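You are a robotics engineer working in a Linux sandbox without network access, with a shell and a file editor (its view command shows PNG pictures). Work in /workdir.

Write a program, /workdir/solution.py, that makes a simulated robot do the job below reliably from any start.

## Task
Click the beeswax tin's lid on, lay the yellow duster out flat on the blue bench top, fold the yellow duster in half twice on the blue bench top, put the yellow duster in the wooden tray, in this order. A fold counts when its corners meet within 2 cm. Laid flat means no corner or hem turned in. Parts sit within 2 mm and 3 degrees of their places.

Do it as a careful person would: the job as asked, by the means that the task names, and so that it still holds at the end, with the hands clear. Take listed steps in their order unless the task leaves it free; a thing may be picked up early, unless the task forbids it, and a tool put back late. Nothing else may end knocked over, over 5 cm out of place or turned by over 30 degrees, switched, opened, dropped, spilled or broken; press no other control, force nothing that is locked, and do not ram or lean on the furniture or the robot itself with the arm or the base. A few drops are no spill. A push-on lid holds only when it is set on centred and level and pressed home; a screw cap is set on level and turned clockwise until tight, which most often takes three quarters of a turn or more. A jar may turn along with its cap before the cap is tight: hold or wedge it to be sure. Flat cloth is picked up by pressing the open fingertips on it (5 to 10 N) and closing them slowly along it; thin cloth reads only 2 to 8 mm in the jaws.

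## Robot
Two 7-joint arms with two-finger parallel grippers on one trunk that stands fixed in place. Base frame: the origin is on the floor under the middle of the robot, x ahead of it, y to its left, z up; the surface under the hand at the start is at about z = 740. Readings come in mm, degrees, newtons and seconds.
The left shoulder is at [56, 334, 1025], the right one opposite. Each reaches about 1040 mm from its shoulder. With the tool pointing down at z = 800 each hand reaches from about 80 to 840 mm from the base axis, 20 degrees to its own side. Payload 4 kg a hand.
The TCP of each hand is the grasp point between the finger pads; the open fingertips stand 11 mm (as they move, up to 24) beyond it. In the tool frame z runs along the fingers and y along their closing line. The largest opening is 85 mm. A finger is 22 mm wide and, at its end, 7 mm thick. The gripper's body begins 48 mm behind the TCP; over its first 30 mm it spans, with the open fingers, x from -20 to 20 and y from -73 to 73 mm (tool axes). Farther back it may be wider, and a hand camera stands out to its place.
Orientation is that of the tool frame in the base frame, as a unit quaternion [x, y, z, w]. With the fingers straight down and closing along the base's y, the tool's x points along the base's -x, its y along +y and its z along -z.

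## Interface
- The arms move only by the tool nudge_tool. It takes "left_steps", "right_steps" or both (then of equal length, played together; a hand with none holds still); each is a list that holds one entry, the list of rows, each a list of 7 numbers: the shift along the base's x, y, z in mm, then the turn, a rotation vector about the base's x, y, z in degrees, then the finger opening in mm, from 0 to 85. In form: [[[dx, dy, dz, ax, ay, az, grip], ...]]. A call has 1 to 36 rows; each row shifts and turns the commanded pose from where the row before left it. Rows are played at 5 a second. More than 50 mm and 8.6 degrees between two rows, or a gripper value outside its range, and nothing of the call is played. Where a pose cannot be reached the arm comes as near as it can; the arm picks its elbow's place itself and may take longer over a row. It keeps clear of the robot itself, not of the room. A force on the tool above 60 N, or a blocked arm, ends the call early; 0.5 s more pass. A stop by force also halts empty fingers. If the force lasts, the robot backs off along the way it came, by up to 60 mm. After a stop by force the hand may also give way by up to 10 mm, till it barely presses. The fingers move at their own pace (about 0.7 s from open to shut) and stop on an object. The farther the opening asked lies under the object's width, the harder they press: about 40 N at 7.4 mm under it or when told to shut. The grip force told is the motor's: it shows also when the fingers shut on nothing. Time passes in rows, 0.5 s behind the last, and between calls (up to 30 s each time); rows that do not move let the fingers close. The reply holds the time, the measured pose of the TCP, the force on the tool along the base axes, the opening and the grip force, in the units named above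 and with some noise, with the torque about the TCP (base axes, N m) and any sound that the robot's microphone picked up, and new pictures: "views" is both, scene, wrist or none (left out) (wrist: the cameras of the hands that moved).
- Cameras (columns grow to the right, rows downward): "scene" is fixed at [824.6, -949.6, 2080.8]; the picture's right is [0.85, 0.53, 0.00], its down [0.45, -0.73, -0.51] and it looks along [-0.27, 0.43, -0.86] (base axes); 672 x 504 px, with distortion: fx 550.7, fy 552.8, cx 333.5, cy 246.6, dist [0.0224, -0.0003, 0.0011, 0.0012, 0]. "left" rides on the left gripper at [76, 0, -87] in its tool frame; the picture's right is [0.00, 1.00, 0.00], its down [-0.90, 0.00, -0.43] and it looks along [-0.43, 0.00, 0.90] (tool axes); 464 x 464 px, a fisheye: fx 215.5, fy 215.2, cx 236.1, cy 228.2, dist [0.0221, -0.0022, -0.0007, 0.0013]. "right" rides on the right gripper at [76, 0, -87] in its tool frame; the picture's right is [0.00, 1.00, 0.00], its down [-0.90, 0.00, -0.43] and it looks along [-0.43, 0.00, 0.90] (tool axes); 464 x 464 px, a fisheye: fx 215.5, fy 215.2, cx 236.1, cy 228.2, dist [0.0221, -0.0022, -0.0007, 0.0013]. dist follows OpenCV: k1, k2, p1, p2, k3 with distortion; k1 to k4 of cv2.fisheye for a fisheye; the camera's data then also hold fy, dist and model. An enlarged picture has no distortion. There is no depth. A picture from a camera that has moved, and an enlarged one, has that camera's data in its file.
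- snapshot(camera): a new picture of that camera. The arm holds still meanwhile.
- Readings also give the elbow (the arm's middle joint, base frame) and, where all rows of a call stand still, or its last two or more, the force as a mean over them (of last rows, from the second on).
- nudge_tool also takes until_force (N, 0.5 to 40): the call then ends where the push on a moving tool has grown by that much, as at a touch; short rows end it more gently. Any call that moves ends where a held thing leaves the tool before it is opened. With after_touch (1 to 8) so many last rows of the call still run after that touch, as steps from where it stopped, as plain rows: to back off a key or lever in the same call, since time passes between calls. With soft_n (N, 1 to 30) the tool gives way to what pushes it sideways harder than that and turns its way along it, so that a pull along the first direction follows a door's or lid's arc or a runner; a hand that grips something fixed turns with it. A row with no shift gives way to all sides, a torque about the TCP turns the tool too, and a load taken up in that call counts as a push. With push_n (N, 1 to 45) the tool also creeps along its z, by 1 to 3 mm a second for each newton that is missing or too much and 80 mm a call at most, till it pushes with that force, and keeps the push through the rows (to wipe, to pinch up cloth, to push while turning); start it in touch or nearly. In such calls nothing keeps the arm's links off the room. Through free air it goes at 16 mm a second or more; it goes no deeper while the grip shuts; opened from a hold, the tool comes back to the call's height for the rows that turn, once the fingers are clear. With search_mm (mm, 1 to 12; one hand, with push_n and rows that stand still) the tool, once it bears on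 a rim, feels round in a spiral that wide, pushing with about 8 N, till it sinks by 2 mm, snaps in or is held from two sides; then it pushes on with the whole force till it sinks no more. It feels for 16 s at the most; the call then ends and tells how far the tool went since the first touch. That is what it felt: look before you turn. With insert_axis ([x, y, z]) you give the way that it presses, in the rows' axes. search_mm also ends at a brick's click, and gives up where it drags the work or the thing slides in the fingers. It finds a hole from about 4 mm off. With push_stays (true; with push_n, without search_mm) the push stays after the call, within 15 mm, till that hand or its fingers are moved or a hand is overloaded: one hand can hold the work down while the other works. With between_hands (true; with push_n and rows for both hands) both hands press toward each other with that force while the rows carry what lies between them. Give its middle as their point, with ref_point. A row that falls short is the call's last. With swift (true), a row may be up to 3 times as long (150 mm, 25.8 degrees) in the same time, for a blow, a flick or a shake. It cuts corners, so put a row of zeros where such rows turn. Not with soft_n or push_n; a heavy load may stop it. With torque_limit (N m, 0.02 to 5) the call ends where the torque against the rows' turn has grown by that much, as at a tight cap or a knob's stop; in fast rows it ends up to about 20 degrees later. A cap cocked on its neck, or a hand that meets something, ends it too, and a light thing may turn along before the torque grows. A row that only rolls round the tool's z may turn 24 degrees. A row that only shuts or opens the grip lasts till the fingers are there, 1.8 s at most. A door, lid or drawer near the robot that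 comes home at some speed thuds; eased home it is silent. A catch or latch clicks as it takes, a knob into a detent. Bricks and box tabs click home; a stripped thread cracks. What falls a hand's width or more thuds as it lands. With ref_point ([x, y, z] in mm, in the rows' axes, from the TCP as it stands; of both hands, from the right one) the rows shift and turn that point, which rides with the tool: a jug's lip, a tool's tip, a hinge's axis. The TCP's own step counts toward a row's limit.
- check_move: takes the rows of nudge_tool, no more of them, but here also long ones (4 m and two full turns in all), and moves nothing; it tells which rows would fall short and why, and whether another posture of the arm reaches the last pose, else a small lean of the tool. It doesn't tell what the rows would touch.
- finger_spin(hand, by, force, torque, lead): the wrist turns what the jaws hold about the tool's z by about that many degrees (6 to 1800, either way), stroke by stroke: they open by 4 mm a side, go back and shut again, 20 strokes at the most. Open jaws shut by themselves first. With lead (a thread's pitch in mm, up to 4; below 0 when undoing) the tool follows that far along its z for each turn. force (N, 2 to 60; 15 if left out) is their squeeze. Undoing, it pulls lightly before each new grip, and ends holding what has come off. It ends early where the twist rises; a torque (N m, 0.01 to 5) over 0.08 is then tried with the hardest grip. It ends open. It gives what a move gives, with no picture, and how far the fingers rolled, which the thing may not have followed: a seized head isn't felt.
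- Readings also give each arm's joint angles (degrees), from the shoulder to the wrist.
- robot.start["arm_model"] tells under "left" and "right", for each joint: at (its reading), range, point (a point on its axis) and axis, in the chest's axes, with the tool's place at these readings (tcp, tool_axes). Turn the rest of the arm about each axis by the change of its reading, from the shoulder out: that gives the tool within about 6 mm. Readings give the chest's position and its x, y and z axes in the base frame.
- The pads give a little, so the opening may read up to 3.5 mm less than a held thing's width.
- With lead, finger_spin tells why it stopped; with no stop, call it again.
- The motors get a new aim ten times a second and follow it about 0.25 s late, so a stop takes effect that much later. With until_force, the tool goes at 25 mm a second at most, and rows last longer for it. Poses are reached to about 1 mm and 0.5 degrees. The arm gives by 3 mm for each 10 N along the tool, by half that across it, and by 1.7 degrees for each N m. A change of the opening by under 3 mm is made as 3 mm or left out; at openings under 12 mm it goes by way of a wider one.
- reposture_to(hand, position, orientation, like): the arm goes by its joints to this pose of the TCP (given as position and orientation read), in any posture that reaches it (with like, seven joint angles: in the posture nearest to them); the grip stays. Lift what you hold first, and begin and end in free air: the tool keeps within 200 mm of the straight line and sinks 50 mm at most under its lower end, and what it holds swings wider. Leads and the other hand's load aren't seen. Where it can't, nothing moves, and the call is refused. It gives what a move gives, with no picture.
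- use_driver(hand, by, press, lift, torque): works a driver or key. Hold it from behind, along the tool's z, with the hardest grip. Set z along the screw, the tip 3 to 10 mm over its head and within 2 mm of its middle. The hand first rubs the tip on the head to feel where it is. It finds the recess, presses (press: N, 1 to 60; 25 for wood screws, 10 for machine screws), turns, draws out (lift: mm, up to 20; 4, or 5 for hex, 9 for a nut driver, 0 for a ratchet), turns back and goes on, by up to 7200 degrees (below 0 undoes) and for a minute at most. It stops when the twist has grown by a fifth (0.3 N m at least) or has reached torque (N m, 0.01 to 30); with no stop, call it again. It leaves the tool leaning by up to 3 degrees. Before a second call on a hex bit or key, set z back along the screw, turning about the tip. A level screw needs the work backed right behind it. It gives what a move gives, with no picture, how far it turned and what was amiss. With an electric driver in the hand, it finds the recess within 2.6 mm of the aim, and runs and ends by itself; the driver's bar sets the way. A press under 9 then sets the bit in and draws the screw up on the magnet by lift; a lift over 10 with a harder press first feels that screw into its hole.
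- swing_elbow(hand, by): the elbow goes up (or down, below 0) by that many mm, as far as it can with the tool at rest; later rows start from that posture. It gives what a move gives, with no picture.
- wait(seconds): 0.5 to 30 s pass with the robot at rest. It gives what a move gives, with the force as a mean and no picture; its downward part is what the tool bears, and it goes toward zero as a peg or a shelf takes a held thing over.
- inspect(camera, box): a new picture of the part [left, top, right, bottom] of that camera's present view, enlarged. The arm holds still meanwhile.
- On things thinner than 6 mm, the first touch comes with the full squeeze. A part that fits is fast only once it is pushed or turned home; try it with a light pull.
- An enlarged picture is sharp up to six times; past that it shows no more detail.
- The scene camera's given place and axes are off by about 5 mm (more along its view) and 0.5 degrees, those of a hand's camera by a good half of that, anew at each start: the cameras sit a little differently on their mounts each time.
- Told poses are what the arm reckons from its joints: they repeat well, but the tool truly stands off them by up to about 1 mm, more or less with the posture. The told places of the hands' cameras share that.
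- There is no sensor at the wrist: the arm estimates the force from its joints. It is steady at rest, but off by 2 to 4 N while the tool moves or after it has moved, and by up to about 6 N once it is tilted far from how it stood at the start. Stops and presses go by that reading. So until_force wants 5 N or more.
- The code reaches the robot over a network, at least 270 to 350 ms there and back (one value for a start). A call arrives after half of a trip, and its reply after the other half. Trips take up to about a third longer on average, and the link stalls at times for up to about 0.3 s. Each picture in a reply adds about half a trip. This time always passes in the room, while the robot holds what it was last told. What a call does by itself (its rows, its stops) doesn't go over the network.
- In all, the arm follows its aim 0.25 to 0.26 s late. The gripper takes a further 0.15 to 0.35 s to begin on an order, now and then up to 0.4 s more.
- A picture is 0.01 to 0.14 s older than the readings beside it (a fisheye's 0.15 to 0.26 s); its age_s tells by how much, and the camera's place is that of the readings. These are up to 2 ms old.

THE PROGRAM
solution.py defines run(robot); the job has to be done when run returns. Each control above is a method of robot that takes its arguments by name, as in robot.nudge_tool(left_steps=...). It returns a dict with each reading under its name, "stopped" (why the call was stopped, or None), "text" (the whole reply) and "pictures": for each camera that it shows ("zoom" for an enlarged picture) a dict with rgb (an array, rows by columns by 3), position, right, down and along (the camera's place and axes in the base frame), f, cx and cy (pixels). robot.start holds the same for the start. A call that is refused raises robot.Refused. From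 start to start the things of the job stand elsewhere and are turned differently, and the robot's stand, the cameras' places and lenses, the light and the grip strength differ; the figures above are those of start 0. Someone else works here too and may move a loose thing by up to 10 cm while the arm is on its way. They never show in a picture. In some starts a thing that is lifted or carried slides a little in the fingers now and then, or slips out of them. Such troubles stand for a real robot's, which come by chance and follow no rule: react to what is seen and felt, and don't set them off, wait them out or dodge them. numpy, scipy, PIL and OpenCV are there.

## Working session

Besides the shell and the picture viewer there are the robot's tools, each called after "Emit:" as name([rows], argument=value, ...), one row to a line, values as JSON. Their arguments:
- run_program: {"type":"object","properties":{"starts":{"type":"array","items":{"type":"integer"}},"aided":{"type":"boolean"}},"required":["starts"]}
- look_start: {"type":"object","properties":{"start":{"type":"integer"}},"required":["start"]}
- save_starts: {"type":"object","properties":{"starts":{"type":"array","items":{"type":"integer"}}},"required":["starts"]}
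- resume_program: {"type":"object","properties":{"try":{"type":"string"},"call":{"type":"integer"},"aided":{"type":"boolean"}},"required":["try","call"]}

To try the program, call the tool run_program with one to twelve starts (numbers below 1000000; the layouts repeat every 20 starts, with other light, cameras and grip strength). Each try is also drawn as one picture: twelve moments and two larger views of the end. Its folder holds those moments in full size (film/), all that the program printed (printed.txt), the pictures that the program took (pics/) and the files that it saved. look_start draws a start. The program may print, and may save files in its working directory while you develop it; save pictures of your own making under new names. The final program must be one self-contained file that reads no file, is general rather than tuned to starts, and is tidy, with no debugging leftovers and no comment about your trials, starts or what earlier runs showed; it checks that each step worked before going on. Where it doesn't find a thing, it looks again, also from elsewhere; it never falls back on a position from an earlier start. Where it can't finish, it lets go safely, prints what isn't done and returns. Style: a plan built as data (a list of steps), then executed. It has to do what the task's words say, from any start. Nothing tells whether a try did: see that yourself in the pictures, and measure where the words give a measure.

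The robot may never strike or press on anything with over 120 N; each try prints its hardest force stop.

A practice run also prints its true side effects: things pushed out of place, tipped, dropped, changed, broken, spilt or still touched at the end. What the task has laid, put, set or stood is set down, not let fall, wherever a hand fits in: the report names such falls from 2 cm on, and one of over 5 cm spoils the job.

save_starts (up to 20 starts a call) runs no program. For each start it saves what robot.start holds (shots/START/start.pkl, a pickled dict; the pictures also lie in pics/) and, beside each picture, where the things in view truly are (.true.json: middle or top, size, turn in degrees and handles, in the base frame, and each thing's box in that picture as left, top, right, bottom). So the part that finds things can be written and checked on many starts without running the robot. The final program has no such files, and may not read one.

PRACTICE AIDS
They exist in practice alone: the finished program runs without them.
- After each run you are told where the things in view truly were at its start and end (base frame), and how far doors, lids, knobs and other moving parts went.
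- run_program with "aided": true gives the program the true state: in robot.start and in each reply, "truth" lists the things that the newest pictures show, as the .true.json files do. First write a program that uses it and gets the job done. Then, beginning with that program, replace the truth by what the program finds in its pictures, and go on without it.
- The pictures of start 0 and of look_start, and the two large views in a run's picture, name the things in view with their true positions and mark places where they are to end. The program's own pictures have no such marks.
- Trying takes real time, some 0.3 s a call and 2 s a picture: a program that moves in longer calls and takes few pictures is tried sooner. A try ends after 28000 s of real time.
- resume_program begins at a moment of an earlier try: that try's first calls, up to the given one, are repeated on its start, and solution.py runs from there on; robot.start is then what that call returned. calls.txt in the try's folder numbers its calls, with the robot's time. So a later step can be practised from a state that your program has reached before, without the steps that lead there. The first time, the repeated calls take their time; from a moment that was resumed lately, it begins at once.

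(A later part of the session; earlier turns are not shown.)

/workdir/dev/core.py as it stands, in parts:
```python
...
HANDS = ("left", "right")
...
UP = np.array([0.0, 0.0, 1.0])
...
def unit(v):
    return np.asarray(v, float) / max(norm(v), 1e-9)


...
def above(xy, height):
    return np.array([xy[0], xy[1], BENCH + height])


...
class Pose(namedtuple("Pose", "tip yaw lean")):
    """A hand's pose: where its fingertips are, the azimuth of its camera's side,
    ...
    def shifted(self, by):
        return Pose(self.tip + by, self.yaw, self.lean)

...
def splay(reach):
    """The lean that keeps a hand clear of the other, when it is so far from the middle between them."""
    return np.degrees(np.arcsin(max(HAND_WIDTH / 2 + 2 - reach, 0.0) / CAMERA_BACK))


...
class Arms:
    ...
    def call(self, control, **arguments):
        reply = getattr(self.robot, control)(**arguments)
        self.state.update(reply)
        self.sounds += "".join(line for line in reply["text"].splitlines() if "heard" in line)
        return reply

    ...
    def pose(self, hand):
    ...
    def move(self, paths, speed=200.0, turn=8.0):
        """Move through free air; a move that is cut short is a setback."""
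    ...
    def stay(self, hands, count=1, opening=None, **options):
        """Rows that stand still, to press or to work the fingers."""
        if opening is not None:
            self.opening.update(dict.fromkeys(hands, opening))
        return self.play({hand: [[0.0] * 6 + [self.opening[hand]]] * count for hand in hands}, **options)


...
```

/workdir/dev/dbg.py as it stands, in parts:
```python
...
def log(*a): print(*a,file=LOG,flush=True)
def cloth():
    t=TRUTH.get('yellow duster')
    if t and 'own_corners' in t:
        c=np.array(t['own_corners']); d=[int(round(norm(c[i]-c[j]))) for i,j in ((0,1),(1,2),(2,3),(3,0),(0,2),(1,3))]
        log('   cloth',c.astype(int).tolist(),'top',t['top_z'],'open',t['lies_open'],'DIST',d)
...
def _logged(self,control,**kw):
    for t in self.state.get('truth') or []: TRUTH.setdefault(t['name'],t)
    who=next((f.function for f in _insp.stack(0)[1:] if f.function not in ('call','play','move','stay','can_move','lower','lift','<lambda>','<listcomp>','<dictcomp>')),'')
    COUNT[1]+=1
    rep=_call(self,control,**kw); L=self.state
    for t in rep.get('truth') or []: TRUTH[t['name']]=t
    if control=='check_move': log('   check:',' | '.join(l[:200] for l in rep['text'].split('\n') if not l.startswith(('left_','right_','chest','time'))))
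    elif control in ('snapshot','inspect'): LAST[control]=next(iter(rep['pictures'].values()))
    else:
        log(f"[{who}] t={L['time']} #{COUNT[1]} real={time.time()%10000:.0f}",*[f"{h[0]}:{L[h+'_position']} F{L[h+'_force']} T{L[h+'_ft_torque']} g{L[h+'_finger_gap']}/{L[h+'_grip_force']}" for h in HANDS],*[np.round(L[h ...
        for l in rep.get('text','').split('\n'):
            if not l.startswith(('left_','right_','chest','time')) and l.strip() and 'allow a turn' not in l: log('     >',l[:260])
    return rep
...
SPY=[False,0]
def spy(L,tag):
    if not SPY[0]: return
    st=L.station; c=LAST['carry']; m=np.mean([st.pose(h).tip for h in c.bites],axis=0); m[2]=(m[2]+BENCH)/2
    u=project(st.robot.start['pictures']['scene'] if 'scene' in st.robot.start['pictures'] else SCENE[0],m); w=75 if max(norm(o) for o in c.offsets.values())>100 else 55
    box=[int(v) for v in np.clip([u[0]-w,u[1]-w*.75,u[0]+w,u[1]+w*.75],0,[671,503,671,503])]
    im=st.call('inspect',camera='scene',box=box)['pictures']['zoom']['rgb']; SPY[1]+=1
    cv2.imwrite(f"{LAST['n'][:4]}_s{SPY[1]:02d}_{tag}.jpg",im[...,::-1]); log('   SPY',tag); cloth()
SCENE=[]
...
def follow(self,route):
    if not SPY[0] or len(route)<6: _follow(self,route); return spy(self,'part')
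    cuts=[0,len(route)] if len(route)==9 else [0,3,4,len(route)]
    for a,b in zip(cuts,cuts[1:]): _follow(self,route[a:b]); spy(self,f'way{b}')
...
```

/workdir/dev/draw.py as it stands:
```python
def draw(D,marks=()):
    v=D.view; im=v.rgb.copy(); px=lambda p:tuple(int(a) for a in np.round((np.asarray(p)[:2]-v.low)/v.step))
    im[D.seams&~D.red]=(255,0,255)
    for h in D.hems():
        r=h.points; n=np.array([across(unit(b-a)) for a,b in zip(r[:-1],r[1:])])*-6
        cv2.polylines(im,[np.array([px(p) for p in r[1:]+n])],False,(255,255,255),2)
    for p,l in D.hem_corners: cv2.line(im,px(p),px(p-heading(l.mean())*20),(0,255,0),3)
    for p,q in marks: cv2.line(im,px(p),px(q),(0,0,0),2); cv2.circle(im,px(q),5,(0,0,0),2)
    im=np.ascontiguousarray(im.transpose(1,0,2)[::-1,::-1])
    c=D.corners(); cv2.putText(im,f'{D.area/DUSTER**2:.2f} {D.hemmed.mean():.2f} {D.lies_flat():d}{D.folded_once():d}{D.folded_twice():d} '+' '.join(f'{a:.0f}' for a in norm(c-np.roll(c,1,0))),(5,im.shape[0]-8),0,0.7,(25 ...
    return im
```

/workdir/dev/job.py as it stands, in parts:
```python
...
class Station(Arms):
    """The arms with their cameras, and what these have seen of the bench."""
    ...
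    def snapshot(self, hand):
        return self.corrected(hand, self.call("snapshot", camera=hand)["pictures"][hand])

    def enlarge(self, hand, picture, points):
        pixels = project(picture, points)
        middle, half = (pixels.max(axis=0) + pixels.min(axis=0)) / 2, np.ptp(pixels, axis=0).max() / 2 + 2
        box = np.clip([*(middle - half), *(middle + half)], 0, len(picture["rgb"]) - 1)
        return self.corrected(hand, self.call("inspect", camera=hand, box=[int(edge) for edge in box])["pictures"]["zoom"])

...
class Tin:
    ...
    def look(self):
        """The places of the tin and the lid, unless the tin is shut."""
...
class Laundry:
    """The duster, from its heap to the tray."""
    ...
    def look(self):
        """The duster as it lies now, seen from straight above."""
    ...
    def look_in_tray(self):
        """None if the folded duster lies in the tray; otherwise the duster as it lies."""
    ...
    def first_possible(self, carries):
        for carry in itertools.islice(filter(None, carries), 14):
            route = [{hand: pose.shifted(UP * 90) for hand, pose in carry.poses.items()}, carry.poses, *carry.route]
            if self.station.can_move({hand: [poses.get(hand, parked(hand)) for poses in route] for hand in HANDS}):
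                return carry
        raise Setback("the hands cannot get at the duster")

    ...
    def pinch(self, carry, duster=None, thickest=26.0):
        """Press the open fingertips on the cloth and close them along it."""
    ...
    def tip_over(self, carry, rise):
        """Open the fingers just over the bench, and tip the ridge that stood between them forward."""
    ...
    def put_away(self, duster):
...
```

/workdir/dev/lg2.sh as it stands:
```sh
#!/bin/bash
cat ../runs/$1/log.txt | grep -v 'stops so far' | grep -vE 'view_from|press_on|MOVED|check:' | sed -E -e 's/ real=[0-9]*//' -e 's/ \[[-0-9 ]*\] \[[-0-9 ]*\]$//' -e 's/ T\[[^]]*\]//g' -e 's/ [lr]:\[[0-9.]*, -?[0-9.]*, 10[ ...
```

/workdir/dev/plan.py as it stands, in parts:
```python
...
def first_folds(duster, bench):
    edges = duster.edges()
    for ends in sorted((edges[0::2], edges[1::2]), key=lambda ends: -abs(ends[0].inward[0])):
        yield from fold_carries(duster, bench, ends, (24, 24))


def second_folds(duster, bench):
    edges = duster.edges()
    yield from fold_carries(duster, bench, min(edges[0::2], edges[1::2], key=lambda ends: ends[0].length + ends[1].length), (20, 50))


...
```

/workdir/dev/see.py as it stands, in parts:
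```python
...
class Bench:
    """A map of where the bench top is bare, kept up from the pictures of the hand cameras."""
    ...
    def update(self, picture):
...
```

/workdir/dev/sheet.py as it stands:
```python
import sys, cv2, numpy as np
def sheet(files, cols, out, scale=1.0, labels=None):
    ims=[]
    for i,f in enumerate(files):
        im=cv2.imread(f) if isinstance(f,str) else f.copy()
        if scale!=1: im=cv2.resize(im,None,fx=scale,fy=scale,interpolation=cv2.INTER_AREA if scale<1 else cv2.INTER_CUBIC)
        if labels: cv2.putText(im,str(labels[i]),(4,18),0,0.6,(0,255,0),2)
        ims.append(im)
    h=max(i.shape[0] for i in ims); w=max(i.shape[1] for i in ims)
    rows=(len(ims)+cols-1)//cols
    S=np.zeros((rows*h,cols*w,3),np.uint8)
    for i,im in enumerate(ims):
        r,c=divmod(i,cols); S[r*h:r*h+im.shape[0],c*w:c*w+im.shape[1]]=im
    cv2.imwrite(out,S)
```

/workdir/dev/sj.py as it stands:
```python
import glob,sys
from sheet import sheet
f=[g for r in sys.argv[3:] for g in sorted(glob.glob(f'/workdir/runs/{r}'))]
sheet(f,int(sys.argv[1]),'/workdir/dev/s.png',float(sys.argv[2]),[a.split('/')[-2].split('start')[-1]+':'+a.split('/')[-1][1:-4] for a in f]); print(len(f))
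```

View /workdir/dev/s.png

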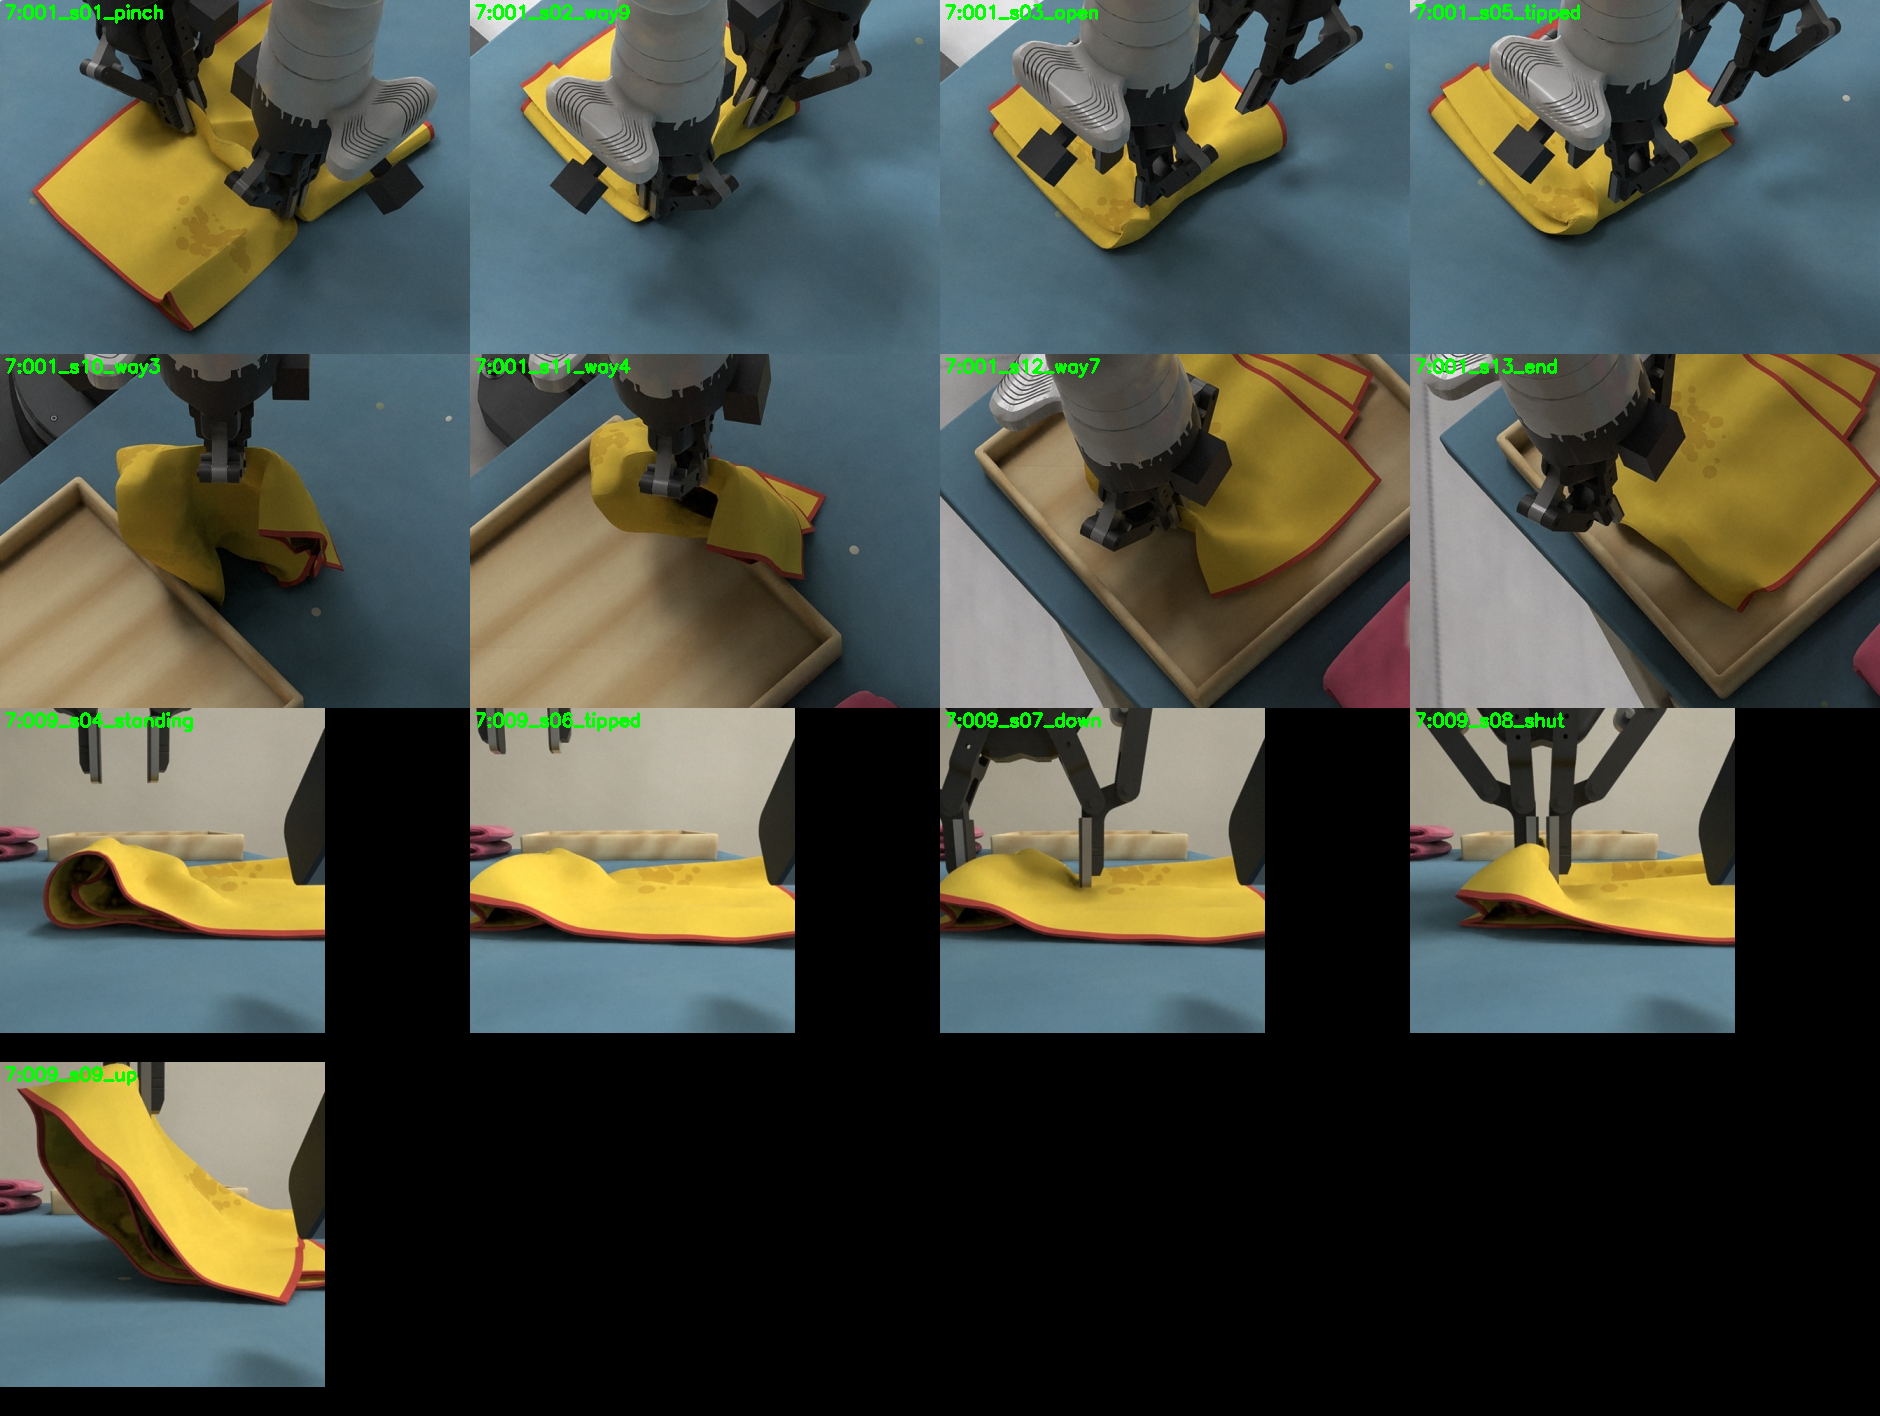

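```bash
cd /workdir/dev
grep -n '' ../runs/020_start7/calls.txt | sed -n 98,104p | cut -c1-150
cat > xp2.py <<'E'
def side(L,x,y,tag):
    st=L.station; st.opening['left']=85.
    p=Pose(np.array([x,y+50,768.]),90.,np.array([0,-48.]))
    st.move({'left':[Pose(st.pose('left').tip+UP*40,st.pose('left').yaw,st.pose('left').lean),p.shifted(UP*70),p]},300,16)
    pic=st.snapshot('left'); z=st.enlarge('left',pic,np.array([[x-70,y,740],[x+50,y,740],[x,y,790.]]))
    SPY[1]+=1; cv2.imwrite(f"{LAST['n'][:4]}_s{SPY[1]:02d}_{tag}.jpg",z['rgb'][::-1,::-1,::-1]); cloth()
    st.move({'left':[p.shifted(np.array([0,20,120.]))]},300,16)
def zip1(L,c):
    st=L.station; now={h:st.pose(h) for h in HANDS}
    st.opening.update(dict.fromkeys(HANDS,8.)); st.stay(HANDS)
    path={}
    for h in HANDS:
        o=unit(c.offsets[h]); p=now[h].shifted(UP*8)
        inner=Pose(above(c.origin+o*48,14),p.yaw,p.lean-o*splay(48))
        path[h]=[p,inner]
    st.move(path,[40,70]); spy(L,'zipin')
    st.move({h:[path[h][0],now[h].shifted(UP*2)] for h in HANDS},[90,40])
    st.stay(HANDS,1,0.); spy(L,'zipped')
def zip2(L,c):
    st=L.station; h='left'; p=st.pose(h); o=np.r_[unit(c.offsets[h]),0]
    st.stay([h],1,10.)
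    st.move({h:[p.shifted(UP*5),p.shifted(UP*5+o*30),p.shifted(UP*2+o*16)]},50)
    st.stay([h],1,0.); spy(L,'zipped')
    c.offsets[h]=c.offsets[h]+o[:2]*16
    for r in c.route:
        d=unit((r['left'].tip-r['right'].tip)[:2]); r[h]=r[h].shifted(np.r_[d*16,0])
def run(robot):
    st=Station(robot); L=Laundry(st)
    SCENE.append(st.call('snapshot',camera='scene')['pictures']['scene'])
    st.bench=Bench([st.snapshot(h) for h in HANDS]); st.bench.tin=np.array([493.,283.]); log('front',st.bench.front)
    st.camera_error={'left':np.array([1.7,-.6,0])}
    L.place=np.array([545.,0]); D=L.look()
    SPY[0]=True
    c=L.first_possible(first_folds(D,st.bench)); L.pinch(c,D); zip1(L,c); L.follow(c.route); L.tip_over(c,6.); spy(L,'end')
    e=c.route[-1]['left'].tip; side(L,e[0]+10,e[1]+24,'side'); L.place=c.goal; D=L.look()
    c=L.first_possible(second_folds(D,st.bench)); L.pinch(c,D); zip2(L,c); L.follow(c.route); L.tip_over(c,6.); spy(L,'end')
    e=c.route[-1]['left'].tip; side(L,e[0]+10,e[1]+34,'side'); L.place=c.goal; D=L.look()
    L.put_away(D); L.look_in_tray()
E
./mk.sh core.py see.py plan.py job.py draw.py dbg.py xp2.py
```

```text
98:98 195.6 s nudge_tool
99:99 196.9 s nudge_tool
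100:100 200.3 s nudge_tool
101:101 200.6 s snapshot
102:102 201.3 s inspect
103:103 201.8 s inspect
104:104 202.4 s inspect
```

Emit:
resume_program(try="020_start7", call=101, aided=true)

```text
start 7: the program ran to its end; ended at 349 s after 89 calls; force stops 0; side effects: none; picture: runs/033_start7/film.png
truly, at the start (base frame, mm): beeswax tin middle [493.0, 283.0, 754.0], turned -9.0 degrees; beeswax lid middle [410.0, 443.0, 745.0], turned 58.0 degrees; yellow duster middle [425.0, -65.0, 759.0], its own corners [[462.0, -10.0, 741.0], [544.0, -85.0, 741.0], [397.0, -27.0, 789.0], [397.0, 20.0, 741.0]], 22% lying open; blue bench top top [628.0, -10.0, 740.0], turned -90.0 degrees; duster tray top [491.0, -460.0, 745.0], turned -91.0 degrees; pink t-shirt middle [798.0, 425.0, 776.0], its own corners (two of the hem, then the upper outer ends) [[728.0, 423.0, 746.0], [789.0, 424.0, 746.0], [828.0, 329.0, 745.0], [741.0, 506.0, 749.0]], the middle of its top edge [883.0, 427.0, 747.0], 19% lying open; wash basket middle [793.0, 420.0, 777.0], turned -90.0 degrees
truly, at the end (base frame, mm): beeswax tin middle [493.0, 283.0, 754.0], turned -9.0 degrees; beeswax lid middle [410.0, 443.0, 745.0], turned 58.0 degrees; yellow duster middle [499.0, -451.0, 753.0], its own corners [[460.0, -371.0, 751.0], [423.0, -383.0, 747.0], [440.0, -347.0, 752.0], [451.0, -350.0, 754.0]], 27% lying open; blue bench top top [628.0, -10.0, 740.0], turned -90.0 degrees; duster tray top [494.0, -463.0, 745.0], turned -91.0 degrees; wooden tray middle [494.0, -463.0, 755.0], turned -91.0 degrees; folded pink t-shirt middle [755.0, -435.0, 771.0], turned -89.0 degrees
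```

```bash
cd /workdir/dev; ./lg2.sh 033_start7 200; cat ../runs/033_start7/printed.txt; python3 sj.py 5 0.58 "033_start7/x*.jpg"
```

```text
front 338.0
   SEEN x001_look #9 area 1.06 hemmed 1.00 flaps [] flat 1 once 0 twice 0 [333.1 333.1 337.7 338.3] [ 385.1 -157.   717.9 -145.8  701.5  191.4  363.5  175.5]
   cloth [[384, -153, 748], [714, -145, 745], [700, 188, 741], [367, 171, 748]] top 749.0 open 1.0 DIST [330, 333, 334, 324, 465, 469]
   CARRY over True turn -4 width 0 left bite [531.6 159.7] az -176 yaw -86 lean [ 0. -0.] -> [580. 116. 748.] yaw -90; right bite [ 549.5 -131.8] az -176 yaw 94 lean [-0.  0.] -> [ 580. -176.  748.] y
[pinch] t=224.8 #16 l:[532.7, 157.9, 765.6] F[0.9, -3.0, 8.4] g3.3/4.9 r:[549.7, -131.0, 765.4] F[-1.8, 0.2, 7.5] g4.5/6.2
[pinch] t=226.5 #17 l:[532.2, 158.4, 765.8] F[1.2, -3.0, 2.7] g3.3/4.5 r:[549.5, -131.3, 765.6] F[-0.5, 1.0, 1.2] g3.9/6.3
[pinch] t=228.0 #18 l:[531.4, 158.8, 765.9] F[1.6, -3.4, 3.2] g3.9/0.0 r:[549.6, -131.4, 765.5] F[-1.0, 0.7, 3.4] g4.8/0.7
[pinch] t=229.4 #19 l:[531.4, 158.7, 765.8] F[1.3, -3.0, 3.2] g2.7/21.1 r:[549.6, -131.4, 765.5] F[-1.0, 0.6, 2.0] g3.6/20.8
   SPY pinch
   cloth [[420, -155, 743], [682, -146, 744], [663, 190, 741], [404, 173, 748]] top 774.0 open 0.8 DIST [262, 337, 260, 328, 422, 423]
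[zip1] t=231.7 #21 l:[532.3, 159.4, 765.8] F[0.5, -3.5, 3.4] g7.5/0.3 r:[549.5, -131.6, 765.7] F[-1.0, 0.3, 2.1] g7.5/0.5
[zip1] t=234.5 #22 l:[536.4, 72.9, 773.3] F[-0.1, -0.5, 0.9] g7.2/0.1 r:[543.9, -45.4, 773.0] F[0.1, -0.2, -1.2] g7.5/0.4
   SPY zipin
   cloth [[463, -127, 742], [653, -99, 741], [668, 194, 741], [401, 172, 748]] top 773.0 open 0.66 DIST [192, 293, 268, 305, 381, 370]
[zip1] t=237.4 #24 l:[531.7, 158.8, 767.2] F[2.4, -2.3, 0.0] g7.2/0.1 r:[548.9, -131.2, 767.4] F[-0.4, 0.6, -0.5] g7.5/0.8
[zip1] t=238.8 #25 l:[531.7, 159.0, 767.6] F[1.9, -2.0, 0.4] g2.7/16.2 r:[549.4, -130.8, 767.1] F[-0.7, 1.1, -0.7] g3.6/18.0
   SPY zipped
   cloth [[419, -155, 741], [685, -146, 744], [666, 189, 741], [400, 170, 748]] top 775.0 open 0.81 DIST [266, 336, 267, 326, 423, 426]
[follow] t=245.7 #27 l:[579.7, 116.1, 770.5] F[0.7, -3.2, 2.8] g2.7/16.6 r:[580.1, -176.0, 771.4] F[-1.1, 0.2, -0.1] g3.6/18.0
   SPY way9
   cloth [[449, -192, 743], [447, -196, 741], [450, 140, 741], [449, 133, 750]] top 777.0 open 0.44 DIST [5, 336, 11, 325, 332, 329]
[tip_over] t=247.9 #29 l:[579.3, 115.7, 770.8] F[1.2, -2.7, 2.1] g30.9/0.0 r:[579.7, -176.4, 771.0] F[-0.8, -0.1, -0.7] g32.1/0.0
[tip_over] t=249.7 #30 l:[624.3, 115.6, 857.5] F[1.1, -0.7, -1.1] g30.9/0.1 r:[625.2, -176.3, 857.2] F[-0.6, 0.8, -1.2] g31.5/0.0
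   SPY end
   cloth [[479, -205, 744], [455, -199, 741], [449, 138, 741], [447, 123, 750]] top 761.0 open 0.52 DIST [25, 337, 18, 330, 344, 322]
[side] t=254.1 #32 l:[590.4, 207.4, 783.1] F[-1.9, -0.7, 0.4] g85.2/0.0 r:[625.1, -176.5, 856.6] F[-0.2, 0.7, -1.0] g31.5/0.1
   cloth [[479, -205, 744], [455, -199, 741], [449, 138, 741], [447, 123, 750]] top 761.0 open 0.52 DIST [25, 337, 18, 330, 344, 322]
[side] t=256.9 #35 l:[589.6, 226.7, 903.7] F[-1.9, 0.1, 2.4] g85.2/0.0 r:[624.9, -176.5, 856.5] F[-0.3, 0.8, -1.2] g31.5/0.0
   SEEN x002_look #41 area 0.54 hemmed 0.69 flaps [22, 11] flat 0 once 1 twice 0 [333.5 166.9 340.5 163.5] [ 458.1 -197.9  624.9 -194.8  611.8  145.4  448.6  135.5]
   cloth [[479, -205, 744], [455, -199, 741], [449, 138, 741], [447, 123, 750]] top 761.0 open 0.52 DIST [25, 337, 18, 330, 344, 322]
   CARRY over True turn -91 width 0 left bite [498.9 -33.3] az 91 yaw 1 lean [30.   0.7] -> [520.  -10.5 753.7] yaw -90; right bite [597.9 -31.1] az 91 yaw 1 lean [0. 0.] -> [ 520.  -109.5  748. ] yaw
[pinch] t=278.4 #48 l:[489.6, -34.6, 768.5] F[1.3, -3.3, 10.1] g4.5/20.9 r:[598.1, -30.8, 765.8] F[-1.0, 2.3, 7.1] g3.9/20.3
   SPY pinch
   cloth [[478, -168, 744], [458, -165, 741], [449, 95, 741], [450, 80, 751]] top 776.0 open 0.4 DIST [20, 260, 18, 250, 265, 245]
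[zip2] t=281.1 #50 l:[489.2, -34.7, 768.8] F[0.7, -2.4, 1.2] g6.9/1.4 r:[598.2, -30.8, 765.8] F[-1.0, 2.2, 7.3] g3.9/20.9
[zip2] t=283.4 #51 l:[471.9, -33.9, 767.8] F[0.1, -1.3, 7.7] g6.9/1.9 r:[595.4, -30.6, 765.6] F[-5.9, 1.2, 8.3] g3.9/21.4
[zip2] t=284.6 #52 l:[472.5, -34.0, 767.6] F[0.3, -0.3, 7.4] g4.5/21.0 r:[595.6, -30.6, 765.6] F[-5.7, 1.2, 8.4] g3.9/20.6
   SPY zipped
   cloth [[469, -164, 744], [457, -166, 741], [440, 95, 741], [436, 78, 750]] top 775.0 open 0.4 DIST [13, 262, 20, 244, 261, 245]
[follow] t=292.3 #54 l:[518.5, 15.0, 774.3] F[-3.2, -5.3, 7.0] g4.8/20.5 r:[521.1, -109.7, 767.3] F[-2.9, 4.1, 1.2] g3.9/20.7
   SPY way9
   cloth [[388, 31, 747], [386, 38, 745], [388, 43, 744], [400, 45, 744]] top 781.0 open 0.22 DIST [8, 5, 12, 19, 12, 16]
[tip_over] t=295.3 #56 l:[517.8, 14.1, 776.6] F[-3.1, -1.4, 0.3] g32.4/0.0 r:[521.0, -109.3, 768.4] F[-1.5, -0.1, -1.1] g32.1/0.1
[tip_over] t=297.9 #57 l:[564.6, 17.5, 856.5] F[-2.5, -1.6, 0.2] g32.4/0.0 r:[566.7, -112.1, 849.2] F[-1.5, -0.3, -0.9] g32.1/0.0
   SPY end
   cloth [[419, 40, 747], [397, 34, 746], [394, 41, 744], [405, 43, 745]] top 767.0 open 0.27 DIST [23, 8, 11, 14, 25, 12]
[side] t=302.3 #59 l:[529.7, 106.5, 782.4] F[-3.3, -1.7, 0.9] g85.2/0.2 r:[566.7, -112.2, 849.4] F[-1.1, 0.3, -0.7] g32.1/0.0
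   cloth [[419, 40, 747], [397, 34, 746], [394, 41, 744], [405, 43, 745]] top 767.0 open 0.27 DIST [23, 8, 11, 14, 25, 12]
[side] t=304.9 #62 l:[529.8, 126.4, 904.7] F[-1.4, -0.7, -0.7] g85.2/0.1 r:[566.7, -112.0, 849.3] F[-1.2, 0.4, -0.6] g32.1/0.0
   SEEN x003_look #65 area 0.27 hemmed 0.54 flaps [25] flat 0 once 0 twice 1 [162.8 167.  162.8 176.7] [ 397.9 -121.9  565.  -122.7  571.8   39.9  395.1   40.8]
   cloth [[419, 40, 747], [397, 34, 746], [394, 41, 744], [405, 43, 745]] top 767.0 open 0.27 DIST [23, 8, 11, 14, 25, 12]
   TRAY Tray(centre=array([ 497. , -460.4]), yaw=0, match=0.8452752232551575) {'name': 'duster tray', 'top': [491.0, -460.0, 745.0], 'size': [233.0, 223.0], 'yaw': -91.0}
   CARRY over False turn 1 width 0 right bite [531.9 -88.8] az 134 yaw 44 lean [0. 0.] -> [ 546.3 -509.7  752. ] yaw 45;
[pinch] t=325.4 #73 r:[533.6, -89.6, 766.6] F[0.3, -1.3, 10.5] g3.6/21.6
   SPY pinch
   cloth [[420, 35, 747], [399, 29, 745], [395, 36, 744], [406, 37, 745]] top 771.0 open 0.24 DIST [22, 8, 11, 14, 25, 11]
[follow] t=330.3 #75 r:[346.3, -312.4, 998.1] F[-0.4, 0.5, -0.9] g3.3/20.8
   SPY part
   cloth [[363, -292, 802], [363, -317, 785], [398, -310, 768], [408, -310, 772]] top 989.0 open 0.12 DIST [30, 40, 11, 57, 52, 47]
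[follow] t=334.3 #78 r:[394.6, -357.5, 940.1] F[-0.4, 0.9, -1.2] g3.3/20.4
   SPY way3
   cloth [[393, -302, 757], [368, -315, 744], [407, -311, 741], [407, -310, 742]] top 931.0 open 0.12 DIST [31, 39, 1, 22, 23, 39]
[follow] t=337.1 #80 r:[455.2, -419.2, 842.4] F[-0.3, -0.1, -1.7] g3.3/21.1
   SPY way4
   cloth [[392, -293, 762], [361, -306, 759], [405, -306, 741], [406, -309, 741]] top 834.0 open 0.18 DIST [34, 48, 3, 30, 28, 49]
[follow] t=340.6 #82 r:[546.1, -508.8, 775.8] F[-1.7, -0.2, -0.4] g3.3/21.2
   SPY way6
   cloth [[456, -366, 754], [419, -377, 747], [436, -343, 758], [448, -345, 754]] top 796.0 open 0.25 DIST [39, 40, 13, 22, 31, 44]
[smooth_out] t=342.5 #84 r:[546.5, -509.2, 772.5] F[-1.8, 0.2, 4.4] g3.3/20.8
[smooth_out] t=344.6 #85 r:[569.9, -533.1, 766.7] F[-3.1, 2.0, 2.4] g60.9/0.4
[smooth_out] t=346.2 #86 r:[569.4, -533.4, 845.5] F[-0.9, -0.1, -1.8] g60.3/0.0
   SPY end
   cloth [[460, -371, 751], [423, -383, 747], [440, -347, 752], [451, -350, 754]] top 796.0 open 0.27 DIST [39, 40, 12, 23, 31, 44]
   IN TRAY True
   cloth [[460, -371, 751], [423, -383, 747], [440, -347, 752], [451, -350, 754]] top 796.0 open 0.27 DIST [39, 40, 12, 23, 31, 44]
17
```

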